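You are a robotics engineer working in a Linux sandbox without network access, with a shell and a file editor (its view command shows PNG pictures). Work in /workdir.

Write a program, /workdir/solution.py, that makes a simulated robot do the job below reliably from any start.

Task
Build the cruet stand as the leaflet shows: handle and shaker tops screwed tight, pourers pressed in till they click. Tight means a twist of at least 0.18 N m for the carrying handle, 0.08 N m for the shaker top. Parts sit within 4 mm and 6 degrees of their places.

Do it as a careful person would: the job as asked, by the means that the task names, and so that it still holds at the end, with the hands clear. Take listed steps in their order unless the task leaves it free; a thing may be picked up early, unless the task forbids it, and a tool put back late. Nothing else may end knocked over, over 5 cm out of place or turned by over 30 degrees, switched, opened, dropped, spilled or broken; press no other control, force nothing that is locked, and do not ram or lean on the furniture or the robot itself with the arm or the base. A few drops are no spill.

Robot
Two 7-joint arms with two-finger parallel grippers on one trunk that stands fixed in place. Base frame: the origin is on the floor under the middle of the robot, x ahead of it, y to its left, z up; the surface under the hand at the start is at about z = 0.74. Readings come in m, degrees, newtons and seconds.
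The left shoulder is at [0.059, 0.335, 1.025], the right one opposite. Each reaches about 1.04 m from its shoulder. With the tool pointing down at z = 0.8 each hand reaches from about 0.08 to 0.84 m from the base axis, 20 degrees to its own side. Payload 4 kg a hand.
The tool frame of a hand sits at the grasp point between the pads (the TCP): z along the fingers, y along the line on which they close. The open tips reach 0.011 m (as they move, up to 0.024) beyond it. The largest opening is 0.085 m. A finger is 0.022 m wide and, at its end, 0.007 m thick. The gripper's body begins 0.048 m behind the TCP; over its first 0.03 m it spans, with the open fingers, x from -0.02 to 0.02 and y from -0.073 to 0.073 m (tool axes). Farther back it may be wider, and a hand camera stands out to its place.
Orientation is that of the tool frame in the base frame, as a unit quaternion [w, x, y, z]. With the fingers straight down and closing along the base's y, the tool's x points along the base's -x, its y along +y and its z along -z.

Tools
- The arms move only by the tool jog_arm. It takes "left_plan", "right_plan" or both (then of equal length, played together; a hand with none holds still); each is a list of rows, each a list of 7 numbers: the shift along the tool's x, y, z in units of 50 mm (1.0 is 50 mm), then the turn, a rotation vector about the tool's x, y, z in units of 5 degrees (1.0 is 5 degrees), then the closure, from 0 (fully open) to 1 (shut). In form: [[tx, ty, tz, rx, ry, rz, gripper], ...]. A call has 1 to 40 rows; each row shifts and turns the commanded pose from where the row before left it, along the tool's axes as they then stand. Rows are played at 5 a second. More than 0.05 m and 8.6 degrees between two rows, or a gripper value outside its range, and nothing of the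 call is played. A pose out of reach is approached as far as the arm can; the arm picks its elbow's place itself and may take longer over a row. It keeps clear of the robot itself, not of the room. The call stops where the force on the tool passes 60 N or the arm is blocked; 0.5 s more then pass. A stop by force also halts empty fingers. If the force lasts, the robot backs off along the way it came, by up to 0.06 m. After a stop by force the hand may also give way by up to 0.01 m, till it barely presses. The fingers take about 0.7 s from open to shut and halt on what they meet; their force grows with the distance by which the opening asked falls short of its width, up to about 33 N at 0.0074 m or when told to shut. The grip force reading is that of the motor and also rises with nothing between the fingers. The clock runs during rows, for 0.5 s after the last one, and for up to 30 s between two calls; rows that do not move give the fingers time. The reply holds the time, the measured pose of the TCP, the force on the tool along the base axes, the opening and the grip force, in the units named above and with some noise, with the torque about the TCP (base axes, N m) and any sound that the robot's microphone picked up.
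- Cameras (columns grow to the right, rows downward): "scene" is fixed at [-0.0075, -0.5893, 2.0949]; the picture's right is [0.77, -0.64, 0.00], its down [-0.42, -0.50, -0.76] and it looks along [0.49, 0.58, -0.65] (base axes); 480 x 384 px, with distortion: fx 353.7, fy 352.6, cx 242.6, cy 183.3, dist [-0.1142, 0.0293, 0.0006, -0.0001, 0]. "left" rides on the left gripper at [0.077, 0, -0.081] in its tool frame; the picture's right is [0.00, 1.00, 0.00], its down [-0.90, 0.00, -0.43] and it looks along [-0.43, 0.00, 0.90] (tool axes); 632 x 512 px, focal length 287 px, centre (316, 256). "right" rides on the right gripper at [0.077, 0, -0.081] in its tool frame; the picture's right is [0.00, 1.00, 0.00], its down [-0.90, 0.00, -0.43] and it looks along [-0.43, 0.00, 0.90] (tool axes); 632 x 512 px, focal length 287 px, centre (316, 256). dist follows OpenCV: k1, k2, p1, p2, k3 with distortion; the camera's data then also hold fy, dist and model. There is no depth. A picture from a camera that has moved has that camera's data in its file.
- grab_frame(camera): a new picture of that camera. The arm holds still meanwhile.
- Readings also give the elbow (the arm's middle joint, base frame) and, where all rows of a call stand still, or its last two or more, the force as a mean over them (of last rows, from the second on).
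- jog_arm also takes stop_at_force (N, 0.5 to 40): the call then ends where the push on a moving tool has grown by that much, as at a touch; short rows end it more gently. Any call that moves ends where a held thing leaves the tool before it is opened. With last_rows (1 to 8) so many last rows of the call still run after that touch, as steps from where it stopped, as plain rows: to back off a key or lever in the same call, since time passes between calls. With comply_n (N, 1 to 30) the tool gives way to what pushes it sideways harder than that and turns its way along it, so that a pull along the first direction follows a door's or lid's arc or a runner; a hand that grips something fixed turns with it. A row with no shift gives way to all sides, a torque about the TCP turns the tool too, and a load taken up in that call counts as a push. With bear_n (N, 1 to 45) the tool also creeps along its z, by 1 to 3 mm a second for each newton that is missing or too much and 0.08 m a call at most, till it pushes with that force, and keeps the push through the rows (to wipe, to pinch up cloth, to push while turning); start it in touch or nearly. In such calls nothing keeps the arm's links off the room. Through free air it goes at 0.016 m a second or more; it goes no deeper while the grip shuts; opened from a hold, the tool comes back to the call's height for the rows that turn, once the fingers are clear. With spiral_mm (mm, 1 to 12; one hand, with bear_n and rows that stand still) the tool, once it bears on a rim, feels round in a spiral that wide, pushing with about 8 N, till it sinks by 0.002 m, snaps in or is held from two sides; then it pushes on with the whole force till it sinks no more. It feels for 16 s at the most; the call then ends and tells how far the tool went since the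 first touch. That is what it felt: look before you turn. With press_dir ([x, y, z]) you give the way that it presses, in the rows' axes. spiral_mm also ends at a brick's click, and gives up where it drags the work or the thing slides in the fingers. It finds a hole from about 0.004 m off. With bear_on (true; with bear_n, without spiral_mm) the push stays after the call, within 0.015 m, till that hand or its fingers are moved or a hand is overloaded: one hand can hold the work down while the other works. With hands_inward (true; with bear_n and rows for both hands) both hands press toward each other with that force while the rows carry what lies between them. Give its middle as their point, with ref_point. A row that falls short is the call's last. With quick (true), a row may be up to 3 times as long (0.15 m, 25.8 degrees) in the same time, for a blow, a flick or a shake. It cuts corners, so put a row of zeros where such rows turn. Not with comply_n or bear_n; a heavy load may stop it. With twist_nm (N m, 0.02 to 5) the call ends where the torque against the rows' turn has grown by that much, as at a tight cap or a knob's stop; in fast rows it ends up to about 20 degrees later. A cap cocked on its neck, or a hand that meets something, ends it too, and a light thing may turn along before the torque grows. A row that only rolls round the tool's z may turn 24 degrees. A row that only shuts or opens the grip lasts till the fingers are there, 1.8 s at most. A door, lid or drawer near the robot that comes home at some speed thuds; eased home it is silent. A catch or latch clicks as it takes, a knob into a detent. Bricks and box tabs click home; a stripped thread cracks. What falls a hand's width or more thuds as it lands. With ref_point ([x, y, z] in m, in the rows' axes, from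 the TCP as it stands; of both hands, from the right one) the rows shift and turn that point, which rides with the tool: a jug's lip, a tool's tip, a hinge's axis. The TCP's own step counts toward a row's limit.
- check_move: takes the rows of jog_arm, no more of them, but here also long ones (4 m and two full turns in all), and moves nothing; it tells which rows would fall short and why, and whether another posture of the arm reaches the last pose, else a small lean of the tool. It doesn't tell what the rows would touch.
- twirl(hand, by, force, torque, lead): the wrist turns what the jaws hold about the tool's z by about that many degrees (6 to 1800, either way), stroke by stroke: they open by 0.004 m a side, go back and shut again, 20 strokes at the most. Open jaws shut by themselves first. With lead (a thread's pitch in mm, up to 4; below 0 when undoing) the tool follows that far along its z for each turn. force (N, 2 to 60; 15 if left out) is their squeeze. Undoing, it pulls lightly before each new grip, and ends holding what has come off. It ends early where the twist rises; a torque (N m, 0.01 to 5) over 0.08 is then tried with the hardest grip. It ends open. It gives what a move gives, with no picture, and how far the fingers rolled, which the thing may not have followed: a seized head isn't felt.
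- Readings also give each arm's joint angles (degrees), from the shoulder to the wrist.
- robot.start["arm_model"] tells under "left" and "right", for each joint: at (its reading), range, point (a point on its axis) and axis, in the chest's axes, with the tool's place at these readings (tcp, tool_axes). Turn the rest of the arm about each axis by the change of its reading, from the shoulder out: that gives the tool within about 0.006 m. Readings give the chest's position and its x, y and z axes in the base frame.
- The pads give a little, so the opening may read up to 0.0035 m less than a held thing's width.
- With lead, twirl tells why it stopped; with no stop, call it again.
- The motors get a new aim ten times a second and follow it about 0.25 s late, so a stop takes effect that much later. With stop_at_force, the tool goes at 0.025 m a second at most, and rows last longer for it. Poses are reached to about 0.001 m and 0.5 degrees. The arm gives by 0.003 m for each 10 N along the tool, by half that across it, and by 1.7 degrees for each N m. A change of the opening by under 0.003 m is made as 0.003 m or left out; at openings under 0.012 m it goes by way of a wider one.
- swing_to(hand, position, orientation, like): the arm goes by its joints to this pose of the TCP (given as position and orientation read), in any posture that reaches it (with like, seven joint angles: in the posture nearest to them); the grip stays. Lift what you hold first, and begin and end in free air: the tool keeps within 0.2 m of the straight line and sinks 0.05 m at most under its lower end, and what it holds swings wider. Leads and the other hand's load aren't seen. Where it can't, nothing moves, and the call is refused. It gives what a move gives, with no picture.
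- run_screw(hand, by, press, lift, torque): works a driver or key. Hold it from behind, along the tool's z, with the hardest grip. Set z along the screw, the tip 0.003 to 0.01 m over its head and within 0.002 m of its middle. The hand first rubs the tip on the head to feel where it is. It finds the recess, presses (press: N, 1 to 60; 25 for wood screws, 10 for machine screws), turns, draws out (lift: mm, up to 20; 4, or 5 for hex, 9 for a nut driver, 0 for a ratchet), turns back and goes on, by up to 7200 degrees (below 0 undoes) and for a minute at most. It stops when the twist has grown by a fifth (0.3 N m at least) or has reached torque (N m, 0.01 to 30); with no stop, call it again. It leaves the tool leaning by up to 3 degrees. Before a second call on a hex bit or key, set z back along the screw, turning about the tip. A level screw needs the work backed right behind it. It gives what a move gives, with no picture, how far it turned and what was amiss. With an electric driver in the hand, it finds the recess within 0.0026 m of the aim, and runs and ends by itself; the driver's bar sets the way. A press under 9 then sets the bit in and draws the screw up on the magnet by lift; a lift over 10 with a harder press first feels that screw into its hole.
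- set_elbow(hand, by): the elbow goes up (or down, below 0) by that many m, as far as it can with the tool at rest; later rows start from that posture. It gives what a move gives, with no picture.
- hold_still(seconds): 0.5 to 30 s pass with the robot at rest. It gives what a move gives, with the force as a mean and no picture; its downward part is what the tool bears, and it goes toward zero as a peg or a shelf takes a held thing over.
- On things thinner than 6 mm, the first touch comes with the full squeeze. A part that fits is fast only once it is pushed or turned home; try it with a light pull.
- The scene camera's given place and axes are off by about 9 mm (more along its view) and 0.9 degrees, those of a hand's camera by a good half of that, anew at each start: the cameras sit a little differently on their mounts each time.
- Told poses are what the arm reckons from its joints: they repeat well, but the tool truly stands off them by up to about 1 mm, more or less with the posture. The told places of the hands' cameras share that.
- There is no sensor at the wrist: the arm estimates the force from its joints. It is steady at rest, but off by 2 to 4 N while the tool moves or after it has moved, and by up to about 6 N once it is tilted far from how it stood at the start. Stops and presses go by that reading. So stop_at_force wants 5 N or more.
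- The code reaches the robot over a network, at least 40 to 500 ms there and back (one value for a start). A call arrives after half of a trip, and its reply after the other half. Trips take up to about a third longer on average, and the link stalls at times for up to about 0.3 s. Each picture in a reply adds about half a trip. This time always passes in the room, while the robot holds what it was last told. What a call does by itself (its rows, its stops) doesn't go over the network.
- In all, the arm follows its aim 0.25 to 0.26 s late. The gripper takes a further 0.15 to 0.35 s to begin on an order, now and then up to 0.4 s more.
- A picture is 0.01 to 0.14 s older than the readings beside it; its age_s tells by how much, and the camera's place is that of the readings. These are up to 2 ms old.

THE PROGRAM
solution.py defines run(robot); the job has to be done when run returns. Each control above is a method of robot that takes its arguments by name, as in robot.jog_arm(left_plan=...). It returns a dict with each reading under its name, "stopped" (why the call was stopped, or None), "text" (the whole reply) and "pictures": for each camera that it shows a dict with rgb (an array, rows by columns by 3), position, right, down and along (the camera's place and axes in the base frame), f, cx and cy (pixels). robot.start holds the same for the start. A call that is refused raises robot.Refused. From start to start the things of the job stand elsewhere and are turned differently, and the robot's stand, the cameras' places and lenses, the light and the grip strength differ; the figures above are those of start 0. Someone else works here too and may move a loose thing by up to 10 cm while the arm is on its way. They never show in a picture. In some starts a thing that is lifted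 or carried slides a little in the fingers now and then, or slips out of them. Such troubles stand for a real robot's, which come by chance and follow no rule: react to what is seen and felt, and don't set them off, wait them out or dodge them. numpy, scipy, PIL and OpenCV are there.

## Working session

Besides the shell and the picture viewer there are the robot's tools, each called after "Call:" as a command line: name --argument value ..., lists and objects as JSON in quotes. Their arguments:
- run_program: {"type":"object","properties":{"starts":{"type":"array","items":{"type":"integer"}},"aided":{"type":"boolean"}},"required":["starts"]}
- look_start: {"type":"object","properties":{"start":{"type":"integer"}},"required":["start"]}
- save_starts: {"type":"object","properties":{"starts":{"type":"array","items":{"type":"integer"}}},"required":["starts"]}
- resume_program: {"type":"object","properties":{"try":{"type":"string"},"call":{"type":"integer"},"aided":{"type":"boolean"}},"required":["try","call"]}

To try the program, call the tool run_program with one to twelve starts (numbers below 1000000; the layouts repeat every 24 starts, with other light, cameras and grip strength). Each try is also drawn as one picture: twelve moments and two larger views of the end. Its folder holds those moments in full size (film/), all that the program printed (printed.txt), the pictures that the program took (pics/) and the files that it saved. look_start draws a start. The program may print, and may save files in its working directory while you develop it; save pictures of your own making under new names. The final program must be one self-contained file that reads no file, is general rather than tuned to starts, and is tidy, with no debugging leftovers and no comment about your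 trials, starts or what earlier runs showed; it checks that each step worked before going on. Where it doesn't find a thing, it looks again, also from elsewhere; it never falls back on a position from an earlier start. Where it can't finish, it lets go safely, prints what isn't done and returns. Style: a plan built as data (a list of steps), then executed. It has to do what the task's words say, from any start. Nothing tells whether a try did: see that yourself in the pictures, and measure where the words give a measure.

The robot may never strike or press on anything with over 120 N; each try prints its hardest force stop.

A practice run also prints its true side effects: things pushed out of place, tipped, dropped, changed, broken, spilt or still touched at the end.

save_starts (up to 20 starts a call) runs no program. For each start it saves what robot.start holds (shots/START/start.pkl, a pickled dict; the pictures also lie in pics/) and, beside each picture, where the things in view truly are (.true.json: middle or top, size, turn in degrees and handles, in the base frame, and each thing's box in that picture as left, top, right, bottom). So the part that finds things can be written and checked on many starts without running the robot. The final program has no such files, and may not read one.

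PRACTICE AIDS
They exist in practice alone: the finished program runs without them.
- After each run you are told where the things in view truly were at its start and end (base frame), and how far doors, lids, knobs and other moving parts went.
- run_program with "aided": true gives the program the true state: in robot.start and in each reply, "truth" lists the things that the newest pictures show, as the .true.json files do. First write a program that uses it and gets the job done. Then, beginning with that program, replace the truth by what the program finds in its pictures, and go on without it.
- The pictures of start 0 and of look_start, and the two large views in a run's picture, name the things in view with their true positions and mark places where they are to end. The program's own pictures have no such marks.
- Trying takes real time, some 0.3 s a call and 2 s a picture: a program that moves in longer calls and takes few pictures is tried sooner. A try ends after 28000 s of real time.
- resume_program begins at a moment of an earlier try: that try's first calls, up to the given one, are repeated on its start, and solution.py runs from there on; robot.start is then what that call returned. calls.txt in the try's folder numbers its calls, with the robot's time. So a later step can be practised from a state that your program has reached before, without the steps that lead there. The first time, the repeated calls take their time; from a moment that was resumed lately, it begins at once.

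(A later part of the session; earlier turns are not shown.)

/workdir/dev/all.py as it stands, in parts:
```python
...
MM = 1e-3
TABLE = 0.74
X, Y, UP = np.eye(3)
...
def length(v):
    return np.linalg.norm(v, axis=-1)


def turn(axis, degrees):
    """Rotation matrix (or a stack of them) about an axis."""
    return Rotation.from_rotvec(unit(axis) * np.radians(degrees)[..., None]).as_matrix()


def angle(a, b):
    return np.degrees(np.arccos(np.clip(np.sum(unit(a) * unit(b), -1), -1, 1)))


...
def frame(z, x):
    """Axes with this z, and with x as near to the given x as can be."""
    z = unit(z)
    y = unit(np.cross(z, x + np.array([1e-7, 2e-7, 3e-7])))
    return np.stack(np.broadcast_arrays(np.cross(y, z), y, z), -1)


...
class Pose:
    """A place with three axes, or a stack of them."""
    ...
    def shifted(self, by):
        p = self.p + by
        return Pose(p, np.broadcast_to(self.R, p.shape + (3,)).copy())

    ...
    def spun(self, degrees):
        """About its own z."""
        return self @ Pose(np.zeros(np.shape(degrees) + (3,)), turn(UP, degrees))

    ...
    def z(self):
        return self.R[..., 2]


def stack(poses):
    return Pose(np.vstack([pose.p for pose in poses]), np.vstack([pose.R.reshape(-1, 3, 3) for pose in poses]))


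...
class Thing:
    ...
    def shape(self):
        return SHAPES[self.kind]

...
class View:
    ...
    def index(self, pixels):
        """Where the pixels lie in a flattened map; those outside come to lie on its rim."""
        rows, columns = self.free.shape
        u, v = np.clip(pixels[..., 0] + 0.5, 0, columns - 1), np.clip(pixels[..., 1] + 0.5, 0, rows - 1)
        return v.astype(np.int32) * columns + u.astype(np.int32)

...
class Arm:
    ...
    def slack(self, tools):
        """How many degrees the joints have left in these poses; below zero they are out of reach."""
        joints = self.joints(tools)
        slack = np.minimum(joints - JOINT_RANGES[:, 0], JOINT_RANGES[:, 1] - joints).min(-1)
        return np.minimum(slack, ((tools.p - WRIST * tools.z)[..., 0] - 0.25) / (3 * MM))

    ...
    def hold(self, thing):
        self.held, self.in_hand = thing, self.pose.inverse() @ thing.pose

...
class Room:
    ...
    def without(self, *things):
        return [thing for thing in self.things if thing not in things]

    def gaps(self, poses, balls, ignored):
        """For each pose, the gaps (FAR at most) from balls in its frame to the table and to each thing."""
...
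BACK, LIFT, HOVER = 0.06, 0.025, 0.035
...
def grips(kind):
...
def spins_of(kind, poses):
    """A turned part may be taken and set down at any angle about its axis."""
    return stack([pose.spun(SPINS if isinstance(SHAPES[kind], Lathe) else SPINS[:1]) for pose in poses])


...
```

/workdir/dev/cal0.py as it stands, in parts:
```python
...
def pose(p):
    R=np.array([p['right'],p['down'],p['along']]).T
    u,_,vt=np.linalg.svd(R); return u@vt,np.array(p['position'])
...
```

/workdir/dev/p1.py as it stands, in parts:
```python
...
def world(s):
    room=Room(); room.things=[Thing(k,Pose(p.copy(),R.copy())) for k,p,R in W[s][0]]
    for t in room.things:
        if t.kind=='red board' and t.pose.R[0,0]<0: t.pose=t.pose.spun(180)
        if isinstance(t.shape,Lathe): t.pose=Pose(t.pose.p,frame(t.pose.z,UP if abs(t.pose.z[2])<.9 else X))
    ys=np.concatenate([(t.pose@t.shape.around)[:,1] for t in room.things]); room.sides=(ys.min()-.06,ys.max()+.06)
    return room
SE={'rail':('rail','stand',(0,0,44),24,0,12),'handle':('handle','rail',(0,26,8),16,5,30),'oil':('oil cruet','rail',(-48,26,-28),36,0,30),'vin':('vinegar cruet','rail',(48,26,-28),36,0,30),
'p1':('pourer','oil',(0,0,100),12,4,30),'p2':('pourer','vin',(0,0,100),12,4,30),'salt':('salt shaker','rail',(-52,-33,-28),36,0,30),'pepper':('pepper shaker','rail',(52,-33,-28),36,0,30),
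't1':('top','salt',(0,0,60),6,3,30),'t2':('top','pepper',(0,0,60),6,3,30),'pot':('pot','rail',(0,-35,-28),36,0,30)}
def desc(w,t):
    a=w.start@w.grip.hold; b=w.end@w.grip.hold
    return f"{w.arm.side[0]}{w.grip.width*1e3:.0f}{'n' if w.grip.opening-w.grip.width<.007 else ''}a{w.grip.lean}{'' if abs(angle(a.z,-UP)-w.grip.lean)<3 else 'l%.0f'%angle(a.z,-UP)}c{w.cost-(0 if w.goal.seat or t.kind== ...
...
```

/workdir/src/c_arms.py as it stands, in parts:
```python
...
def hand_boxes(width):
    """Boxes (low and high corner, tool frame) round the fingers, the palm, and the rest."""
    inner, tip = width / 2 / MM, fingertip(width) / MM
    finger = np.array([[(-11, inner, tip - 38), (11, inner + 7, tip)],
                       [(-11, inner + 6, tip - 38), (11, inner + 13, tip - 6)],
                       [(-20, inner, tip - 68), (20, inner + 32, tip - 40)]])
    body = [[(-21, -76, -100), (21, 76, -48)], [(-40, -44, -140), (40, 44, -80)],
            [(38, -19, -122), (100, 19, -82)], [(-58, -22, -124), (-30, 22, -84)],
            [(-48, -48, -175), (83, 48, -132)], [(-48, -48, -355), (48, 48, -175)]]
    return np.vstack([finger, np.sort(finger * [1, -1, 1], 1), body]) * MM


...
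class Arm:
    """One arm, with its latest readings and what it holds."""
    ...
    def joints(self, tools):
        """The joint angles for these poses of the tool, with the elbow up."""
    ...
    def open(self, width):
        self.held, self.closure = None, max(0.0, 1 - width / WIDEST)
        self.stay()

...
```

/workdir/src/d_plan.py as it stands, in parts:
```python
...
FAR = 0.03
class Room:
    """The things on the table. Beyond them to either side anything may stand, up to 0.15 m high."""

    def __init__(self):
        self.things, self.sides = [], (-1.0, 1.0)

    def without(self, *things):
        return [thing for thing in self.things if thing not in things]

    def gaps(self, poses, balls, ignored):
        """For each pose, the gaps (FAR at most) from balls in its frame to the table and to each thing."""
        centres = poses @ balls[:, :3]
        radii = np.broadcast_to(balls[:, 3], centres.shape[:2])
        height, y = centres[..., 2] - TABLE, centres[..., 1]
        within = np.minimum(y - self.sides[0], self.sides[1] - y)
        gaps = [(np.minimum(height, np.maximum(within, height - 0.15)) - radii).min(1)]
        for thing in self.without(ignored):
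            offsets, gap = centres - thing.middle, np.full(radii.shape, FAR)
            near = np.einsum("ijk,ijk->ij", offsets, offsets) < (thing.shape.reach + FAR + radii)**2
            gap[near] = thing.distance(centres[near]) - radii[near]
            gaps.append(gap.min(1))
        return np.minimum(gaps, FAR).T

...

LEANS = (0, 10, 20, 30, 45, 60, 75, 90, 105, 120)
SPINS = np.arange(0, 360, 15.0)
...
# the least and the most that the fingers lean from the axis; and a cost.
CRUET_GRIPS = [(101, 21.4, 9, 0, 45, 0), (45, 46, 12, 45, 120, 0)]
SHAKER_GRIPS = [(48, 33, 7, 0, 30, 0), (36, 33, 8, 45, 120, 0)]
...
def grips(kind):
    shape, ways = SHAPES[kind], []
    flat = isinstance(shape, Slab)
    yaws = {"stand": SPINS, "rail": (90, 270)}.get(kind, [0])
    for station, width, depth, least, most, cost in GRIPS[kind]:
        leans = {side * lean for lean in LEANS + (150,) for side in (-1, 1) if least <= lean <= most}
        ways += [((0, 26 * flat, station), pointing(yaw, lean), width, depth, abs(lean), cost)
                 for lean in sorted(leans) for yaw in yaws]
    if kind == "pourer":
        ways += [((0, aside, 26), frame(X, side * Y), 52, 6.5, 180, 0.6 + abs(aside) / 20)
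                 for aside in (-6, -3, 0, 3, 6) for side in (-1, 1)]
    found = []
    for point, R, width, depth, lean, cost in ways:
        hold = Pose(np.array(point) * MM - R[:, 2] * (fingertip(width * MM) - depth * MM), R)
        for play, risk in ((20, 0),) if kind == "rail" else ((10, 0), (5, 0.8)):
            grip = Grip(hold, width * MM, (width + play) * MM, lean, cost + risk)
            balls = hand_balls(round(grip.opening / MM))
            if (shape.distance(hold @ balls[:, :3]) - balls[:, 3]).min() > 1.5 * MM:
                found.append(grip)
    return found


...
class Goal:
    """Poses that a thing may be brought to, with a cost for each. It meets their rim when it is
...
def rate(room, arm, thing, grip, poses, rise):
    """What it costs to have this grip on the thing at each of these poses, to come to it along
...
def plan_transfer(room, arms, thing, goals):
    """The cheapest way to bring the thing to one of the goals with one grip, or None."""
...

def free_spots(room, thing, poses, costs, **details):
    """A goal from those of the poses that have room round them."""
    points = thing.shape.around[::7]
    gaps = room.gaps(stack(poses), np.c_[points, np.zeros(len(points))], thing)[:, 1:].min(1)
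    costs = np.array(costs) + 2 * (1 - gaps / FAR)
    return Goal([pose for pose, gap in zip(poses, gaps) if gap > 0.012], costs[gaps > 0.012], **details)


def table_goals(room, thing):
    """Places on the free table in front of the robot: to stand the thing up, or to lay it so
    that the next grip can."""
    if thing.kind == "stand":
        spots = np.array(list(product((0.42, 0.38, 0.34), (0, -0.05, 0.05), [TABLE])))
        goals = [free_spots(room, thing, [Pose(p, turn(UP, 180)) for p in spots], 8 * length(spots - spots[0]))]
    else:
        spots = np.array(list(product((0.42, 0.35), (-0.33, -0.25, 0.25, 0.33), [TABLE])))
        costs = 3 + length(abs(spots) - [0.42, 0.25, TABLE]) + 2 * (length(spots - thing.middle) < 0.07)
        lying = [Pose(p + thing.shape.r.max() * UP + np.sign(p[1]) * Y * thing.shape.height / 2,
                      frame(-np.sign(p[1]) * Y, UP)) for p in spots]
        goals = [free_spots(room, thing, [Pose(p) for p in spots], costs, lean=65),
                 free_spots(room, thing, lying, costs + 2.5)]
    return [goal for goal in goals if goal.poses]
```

Call:
run_program --starts '[7]' --aided true

```text
start 7: the program ran to its end; ended at 50 s after 31 calls; force stops 0; side effects: none; picture: runs/017_start7/film.png
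truly, at the start (base frame, m): cruet stand middle [0.592, -0.093, 0.774], turned -142.0 degrees; holed rail middle [0.545, 0.13, 0.774], turned -90.0 degrees; green oil cruet middle [0.711, -0.41, 0.806], turned 128.0 degrees; brown vinegar cruet middle [0.689, -0.525, 0.763], turned 179.0 degrees; white salt shaker middle [0.694, -0.201, 0.756], turned 176.0 degrees; black pepper shaker middle [0.6, -0.285, 0.783], turned -90.0 degrees; blue toothpick pot middle [0.636, -0.373, 0.783], turned -42.0 degrees; carrying handle middle [0.655, 0.07, 0.821], turned -90.0 degrees; pourer middle [0.655, 0.19, 0.772], turned -90.0 degrees; pourer middle [0.655, 0.13, 0.772], turned -90.0 degrees; shaker top middle [0.537, -0.279, 0.758], turned -180.0 degrees; shaker top middle [0.566, -0.357, 0.758], turned 117.0 degrees; white cruet board middle [0.6, -0.35, 0.745], turned -90.0 degrees; red drying board middle [0.6, 0.13, 0.756], turned -90.0 degrees; blue saucer middle [0.52, -0.7, 0.758], turned -90.0 degrees
truly, at the end (base frame, m): cruet stand middle [0.592, -0.093, 0.774], turned -142.0 degrees; holed rail middle [0.546, 0.107, 0.774], turned -90.0 degrees; green oil cruet middle [0.711, -0.41, 0.806], turned 128.0 degrees; brown vinegar cruet middle [0.689, -0.525, 0.763], turned 179.0 degrees; white salt shaker middle [0.694, -0.201, 0.756], turned 176.0 degrees; black pepper shaker middle [0.6, -0.285, 0.783], turned -90.0 degrees; blue toothpick pot middle [0.636, -0.373, 0.783], turned -42.0 degrees; carrying handle middle [0.656, 0.047, 0.821], turned -89.0 degrees; pourer middle [0.655, 0.167, 0.772], turned -90.0 degrees; pourer middle [0.656, 0.107, 0.772], turned -90.0 degrees; shaker top middle [0.537, -0.279, 0.758], turned -180.0 degrees; shaker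 top middle [0.566, -0.357, 0.758], turned 117.0 degrees; red drying board middle [0.601, 0.107, 0.756], turned -90.0 degrees; cruet stand leaflet middle [0.873, -0.033, 0.873], turned -91.0 degrees; white cruet board middle [0.6, -0.35, 0.745], turned -90.0 degrees; blue saucer middle [0.52, -0.7, 0.758], turned -90.0 degrees
7, 18, 19, 20 (row 7: joint 6 at its end (1 is at the shoulder); short by 0.047 m and 0.0 degrees; no clear posture reaches the last pose from here)', 'truth': [{'name': 'cruet stand', 'centre': [0.592, -0.093, 0.774], 'size': [0.16, 0.12, 0.068], 'yaw': -142.0, 'tilt': 0, 'foot_top_z': [0.74, 0.808]}, {'name': 'holed rail', 'centre': [0.546, 0.107, 0.774], 'size': [0.16, 0.12, 0.008], 'yaw': -90.0, 'tilt': 0, 'foot_top_z': [0.77, 0.778]}, {'name': 'green oil cruet', 'centre': [0.711, -0.41, 0.806], 'size': [0.046, 0.046, 0.112], 'yaw': 128.0, 'tilt': 0, 'foot_top_z': [0.75, 0.862]}, {'name': 'brown vinegar cruet', 'centre': [0.689, -0.525, 0.763], 'size': [0.046, 0.046, 0.112], 'yaw': 179.0, 'tilt': 90, 'foot_top_z': [0.731, 0.795]}, {'name': 'white salt shaker', 'centre': [0.694, -0.201, 0.756], 'size': [0.033, 0.033, 0.066], 'yaw': 176.0, 'tilt': 90, 'foot_top_z': [0.737, 0.775]}, {'name': 'black pepper shaker', 'centre': [0.6, -0.285, 0.783], 'size': [0.033, 0.033, 0.066], 'yaw': -90.0, 'tilt': 0, 'foot_top_z': [0.75, 0.816]}, {'name': 'blue toothpick pot', 'centre': [0.636, -0.373, 0.783], 'size': [0.028, 0.028, 0.066], 'yaw': -42.0, 'tilt': 0, 'foot_top_z': [0.75, 0.816]}, {'name': 'carrying handle', 'centre': [0.656, 0.047, 0.821], 'size': [0.03, 0.03, 0.127], 'yaw': -89.0, 'tilt': 0, 'foot_top_z': [0.758, 0.885]}, {'name': 'pourer', 'centre': [0.655, 0.167, 0.772], 'size': [0.021, 0.021, 0.052], 'yaw': -90.0, 'tilt': 0, 'foot_top_z': [0.746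, 0.798]}, {'name': 'pourer', 'centre': [0.656, 0.107, 0.772], 'size': [0.021, 0.021, 0.052], 'yaw': -90.0, 'tilt': 0, 'foot_top_z': [0.746, 0.798]}, {'name': 'shaker top', 'centre': [0.537, -0.279, 0.758], 'size': [0.03, 0.03, 0.017], 'yaw': -180.0, 'tilt': 0, 'foot_top_z': [0.75, 0.767]}, {'name': 'shaker top', 'centre': [0.566, -0.357, 0.758], 'size': [0.03, 0.03, 0.017], 'yaw': 117.0, 'tilt': 0, 'foot_top_z': [0.75, 0.767]}, {'name': 'red drying board', 'centre': [0.601, 0.107, 0.756], 'size': [0.19, 0.24, 0.032], 'yaw': -90.0, 'tilt': 0, 'foot_top_z': [0.74, 0.772]}, {'name': 'cruet stand leaflet', 'centre': [0.873, -0.033, 0.873], 'size': [0.42, 0.193, 0.265], 'yaw': -91.0, 'tilt': 0, 'foot_top_z': [0.74, 1.005]}, {'name': 'white cruet board', 'centre': [0.6, -0.35, 0.745], 'size': [0.2, 0.24, 0.01], 'yaw': -90.0, 'tilt': 0, 'foot_top_z': [0.74, 0.75]}, {'name': 'blue saucer', 'centre': [0.52, -0.7, 0.758], 'size': [0.13, 0.13, 0.016], 'yaw': -90.0, 'tilt': 0, 'foot_top_z': [0.75, 0.766]}], 'pictures': {}}
```

```bash
cd /workdir; cut -c1-420 runs/017_start7/printed.txt
```

```text
{'name': 'red drying board', 'centre': [0.6, 0.13, 0.756], 'size': [0.19, 0.24, 0.032], 'yaw': -90.0, 'tilt': 0, 'foot_top_z': [0.74, 0.772]}
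w 0.0203 {'stopped': None, 'text': "time_s: 20.7\nleft_position: [0.6003, 0.3299, 0.9902]\nleft_orientation: [0.0, 0.002, 1.0, 0.001]\nleft_force: [1.4, -0.2, 0.9]\nleft_mean force: [1.39, -0.17, 0.9]\nleft_wrist_torque: [-0.18, 0.28, -0.29]\nleft_grip_width: 0.0203\nleft_grasp_force: 0.0\nleft_joint angles: [-6.1, 34.5, -11.0, 69.5, 6.5, 76.5, 175.6]\nleft_elbow: [0.2961, 0.3609, 1.3721]\nright_position: [0.3499, -0
None [ 0.0005  0.0008 -0.0004] [0.5, 3.0, -0.3]
0.013 0.003 board moved [0. 0. 0.] -90.0
None [-0.0004  0.001   0.0001] [1.8, 2.3, 2.3]
0.003 0.003 board moved [ 0.001 -0.009  0.   ] -90.0
None [-0.0006  0.0006  0.001 ] [-0.8, 5.2, 2.0]
0.003 -0.002 board moved [ 0.    -0.014  0.   ] -90.0
{'stopped': None, 'text': 'left hand would fall short: row 7, 8, 9, 10, 11, 12, 13, 14, 15, 16, 17, 18, 19, 20 (row 7: joint 6 at its end (1 is at the shoulder); short by 0.047 m and 0.0 degrees; no clear posture reaches the last pose from here)', 'left hand would fall short': 'row 7, 8, 9, 10, 11, 12, 13, 14, 15, 16, 17, 18, 19, 20 (row 7: joint 6 at its end (1 is at the shoulder); short by 0.047 m and 0.0 degrees; 
```

```bash
cd /workdir; python3 - <<'E'
s=open('src/d_plan.py').read()
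s=s.replace("LEANS = (0, 10, 20, 30, 45, 60, 75, 90, 105, 120)","LEANS = (0, 10, 20, 30, 45, 60, 75, 90, 105, 120, 135, 150)").replace("LEANS + (150,)","LEANS")
s=s.replace("(45, 46, 12, 45, 120, 0)]","(45, 46, 12, 45, 135, 0), (22, 46, 10, 75, 135, 0.3)]")
old=s[s.index('    if kind == "pourer":\n        ways'):s.index('    found = []\n    for point, R')]
s=s.replace(old,'')
open('src/d_plan.py','w').write(s)
s=open('src/c_arms.py').read().replace("(11, inner + 13, tip - 6)","(11, inner + 14, tip - 5)")
open('src/c_arms.py','w').write(s)
E
cat > dev/p4.py <<'E'
exec(open('/workdir/dev/p1.py').read().split("if __name__")[0])
arms=[Arm(FakeRobot,x) for x in('left','right')]
def built(s,upto):
    room=world(s); st=[t for t in room.things if t.kind=='stand'][0]; st.pose=Pose(np.array([.42,0,TABLE]),turn(UP,180)); placed={'stand':st}
    for name,(kind,host,off,entry,loose,lean) in SE.items():
        t=[t for t in room.things if t.kind==kind and t not in placed.values()][0]
        if name==upto: return room,t
        t.pose=Pose(placed[host].pose@(np.array(off)*MM),placed[host].pose.R if kind=='rail' else np.eye(3)); placed[name]=t
orig=Room.route
def route(self,arm,start,goal,*a,**k):
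    r=orig(self,arm,start,goal,*a,**k)
    if not r: print('   no route',arm.side,arm.joints(start).round(),arm.joints(goal).round(),start.p.round(2),goal.p.round(2))
    return r
Room.route=route
for s,n in((1,'salt'),(10,'oil'),(22,'oil'),(22,'vin'),(11,'vin')):
    room,t=built(s,n)
    for k in range(3):
        w=plan_transfer(room,arms,t,table_goals(room,t)); print(s,n,w and (desc(w,t),w.end.p.round(2)))
        if not w or w.end.z[2]>.9: break
        t.pose=w.end
E
python3 dev/p4.py | cut -c1-170 | awk '/no route/{n++; if(n>3) next} !/no route/{if(n>3)print "   (" n ")"; n=0} {print}'
```

```text
1 salt ('r33a90l0c1L', array([ 0.35, -0.28,  0.76]))
1 salt ('r33a60l30c2U', array([ 0.42, -0.25,  0.74]))
10 oil ('r46a105l12c1L', array([ 0.42, -0.31,  0.76]))
10 oil ('r46a90l0c1L', array([ 0.42, -0.39,  0.76]))
10 oil ('r46a45c2U', array([ 0.42, -0.25,  0.74]))
22 oil None
22 vin None
11 vin ('r46a90l15c3L', array([ 0.42, -0.31,  0.76]))
11 vin ('r46a60l30c2U', array([0.42, 0.25, 0.74]))
```

```bash
cd /workdir; cat > dev/p5.py <<'E'
exec(open('/workdir/dev/p4.py').read().split("for s,n in")[0])
a=arms[1]
def show(room,t,sel):
    names=['table']+[o.kind for o in room.without(t)]
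    for g in grips(t.kind):
        if not sel(g) or g.opening-g.width<.007: continue
        T=spins_of(t.kind,[t.pose])@g.hold; i=angle(T.z,-UP).argmin(); T=T[i:i+1]; gp=room.gaps(T,g.balls,t)[0]
        print(g.lean,round(angle(T.z[0],-UP)),(g.hold.p*1e3).round(),a.joints(T)[0].round(),[round(float(a.slack(T.shifted(b))[0])) for b in(0,-BACK*T.z,LIFT*UP)],round(gp.min()*1e3,1),names[gp.argmin()])
room,t=built(22,'oil'); show(room,t,lambda g:g.lean>=120)
room,t=built(10,'oil'); t.pose=Pose(np.array([.42,-.306,.763]),frame(Y,UP)); show(room,t,lambda g:g.lean in(45,60))
E
python3 dev/p5.py
```

```text
135 42 [ 7.  0. 38.] [  4.  64.   0.  69.  32.   7. -35.] [-8, -10, -6] 6.3 table
120 27 [ 9.  0. 40.] [ 3. 69.  0. 46.  3. 38. -7.] [23, 23, 26] 6.9 table
120 27 [-9.  0. 40.] [  3.  69.   0.  46.   3.  38. 173.] [-5, -5, -5] 6.9 table
135 42 [-7.  0. 38.] [  4.  64.   0.  69.  32.   7. 145.] [-8, -10, -6] 6.3 table
135 42 [ 8.  0. 14.] [  4.  61.   0.  75.  63.   4. -67.] [-11, -11, -9] 8.6 table
120 27 [10.  0. 16.] [ 3. 65.  0. 55.  4. 34. -8.] [19, 19, 21] 8.2 table
120 27 [-10.   0.  16.] [  3.  65.   0.  55.   4.  34. 172.] [-4, -4, -5] 8.2 table
135 42 [-8.  0. 14.] [  4.  61.   0.  75.  63.   4. 113.] [-11, -11, -9] 8.6 table
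45 45 [ 11.   0. 112.] [45. 56.  0. 93. 32. 70. 23.] [40, 34, 40] -35.5 handle
45 45 [-11.   0. 112.] [  45.   56.    0.   93.   32.   70. -157.] [11, 14, 13] -35.5 handle
60 30 [ 9.  0. 50.] [ 33.  45.   0. 110.  34.  48.  29.] [28, 32, 28] -6.5 salt shaker
45 45 [ 7.  0. 52.] [ 40.  54.   0. 102.  38.  63.  21.] [36, 41, 36] -8.7 salt shaker
45 45 [-7.  0. 52.] [  40.   54.    0.  102.   38.   63. -159.] [9, 13, 11] -8.7 salt shaker
60 30 [-9.  0. 50.] [  33.   45.    0.  110.   34.   48. -151.] [17, 21, 19] -6.5 salt shaker
```

```bash
cd /workdir; python3 - <<'E'
s=open('src/d_plan.py').read()
s=s.replace('''    """The things on the table. Beyond them to either side anything may stand, up to 0.15 m high."""''','''    """The things on the table. To either side of them anything may stand, up to 0.15 m high; the
    table between them and the robot is free."""''')
s=s.replace('''        height, y = centres[..., 2] - TABLE, centres[..., 1]
        within = np.minimum(y - self.sides[0], self.sides[1] - y)
''','''        x, y, height = np.moveaxis(centres - TABLE * UP, -1, 0)
        within = np.minimum(y - self.sides[0], self.sides[1] - y) + np.maximum(0.58 - x, 0)
''')
old=s[s.index('def free_spots'):]
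new='''def free_spots(room, thing, poses, costs, **details):
    """A goal from those of the poses that have room round them."""
    points = thing.shape.around[::7]
    gaps = room.gaps(stack(poses), np.c_[points, np.zeros(len(points))], thing)[:, 1:].min(1)
    costs = np.where(gaps > 0.012, costs + 2 * (1 - gaps / FAR), np.inf)
    return Goal([pose for pose, cost in zip(poses, costs) if cost < np.inf], costs[costs < np.inf], **details)


def table_goals(room, arms, thing):
    """Places on the free table in front of the robot: to stand the thing up, or to lay it so
    that the next grip can."""
    if thing.kind == "stand":
        spots = np.array(list(product((0.42, 0.38, 0.34), (0, -0.05, 0.05), [TABLE])))
        goals = [free_spots(room, thing, [Pose(p, turn(UP, 180)) for p in spots], 8 * length(spots - spots[0]))]
    else:
        spots = np.array(list(product((0.42, 0.35), (-0.32, -0.24, 0.24, 0.32), [TABLE])))
        costs = 3 + length(abs(spots) - [0.42, 0.24, TABLE]) + 2 * (length(spots - thing.middle) < 0.07)
        lying = [Pose(p + thing.shape.r.max() * UP + np.sign(p[1]) * Y * thing.shape.height / 2,
                      frame(-np.sign(p[1]) * Y, UP)) for p in spots]
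        grip = next(grip for grip in grips(thing.kind) if grip.lean == 60)
        later = [min(rate(room, arm, thing, grip, pose.spun(SPINS[::12]), LIFT).min() for arm in arms) for pose in lying]
        goals = [free_spots(room, thing, [Pose(p) for p in spots], costs, lean=65),
                 free_spots(room, thing, lying, costs + 2 + later)]
    return [goal for goal in goals if goal.poses]
'''
s=s.replace(old,new)
open('src/d_plan.py','w').write(s)
for f in('p1','p4'):
    s=open(f'dev/{f}.py').read().replace("table_goals(room,","table_goals(room,arms,"); open(f'dev/{f}.py','w').write(s)
E
python3 dev/p4.py | cut -c1-170 | awk '/no route/{n++; if(n>3) next} !/no route/{if(n>3)print "   (" n ")"; n=0} {print}'; python3 - <<'E'
exec(open('/workdir/dev/p4.py').read().split("for s,n in")[0])
a=arms[1]; room,t=built(22,'vin'); names=['table']+[o.kind for o in room.without(t)]; R=[]
for g in grips(t.kind):
    T=spins_of(t.kind,[t.pose])@g.hold; gp=room.gaps(T,g.balls,t); sl=np.min([a.slack(T.shifted(b)) for b in(0,-BACK*T.z,LIFT*UP)],0)
    g2=room.gaps(T.shifted(LIFT*UP),g.balls,t).min(1)
    for i in np.flatnonzero((gp.min(1)>-.001)&(sl>-10)): R.append((g.lean,round(g.hold.p[2]*1e3),round(g.opening*1e3),i,round(sl[i]),round(gp[i].min()*1e3,1),names[gp[i].argmin()],round(g2[i]*1e3,1)))
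for r in R[:14]: print(*r)
E
```

```text
1 salt ('r33a90l0c1L', array([0.42, 0.27, 0.76]))
1 salt ('l33a60l30c2U', array([0.42, 0.32, 0.74]))
10 oil ('r46a105l12c1L', array([ 0.42, -0.38,  0.76]))
10 oil ('r46a45c2U', array([ 0.42, -0.24,  0.74]))
22 oil ('r46a120l27c2L', array([ 0.42, -0.3 ,  0.76]))
22 oil ('r46a60l30c2U', array([0.42, 0.24, 0.74]))
22 vin None
11 vin ('r46a90l15c3L', array([ 0.42, -0.3 ,  0.76]))
11 vin ('r46a60l30c2U', array([0.42, 0.24, 0.74]))
120 16 56 1 19 -0.0 leaflet 12.2
120 16 51 1 19 -0.0 leaflet 12.2
```

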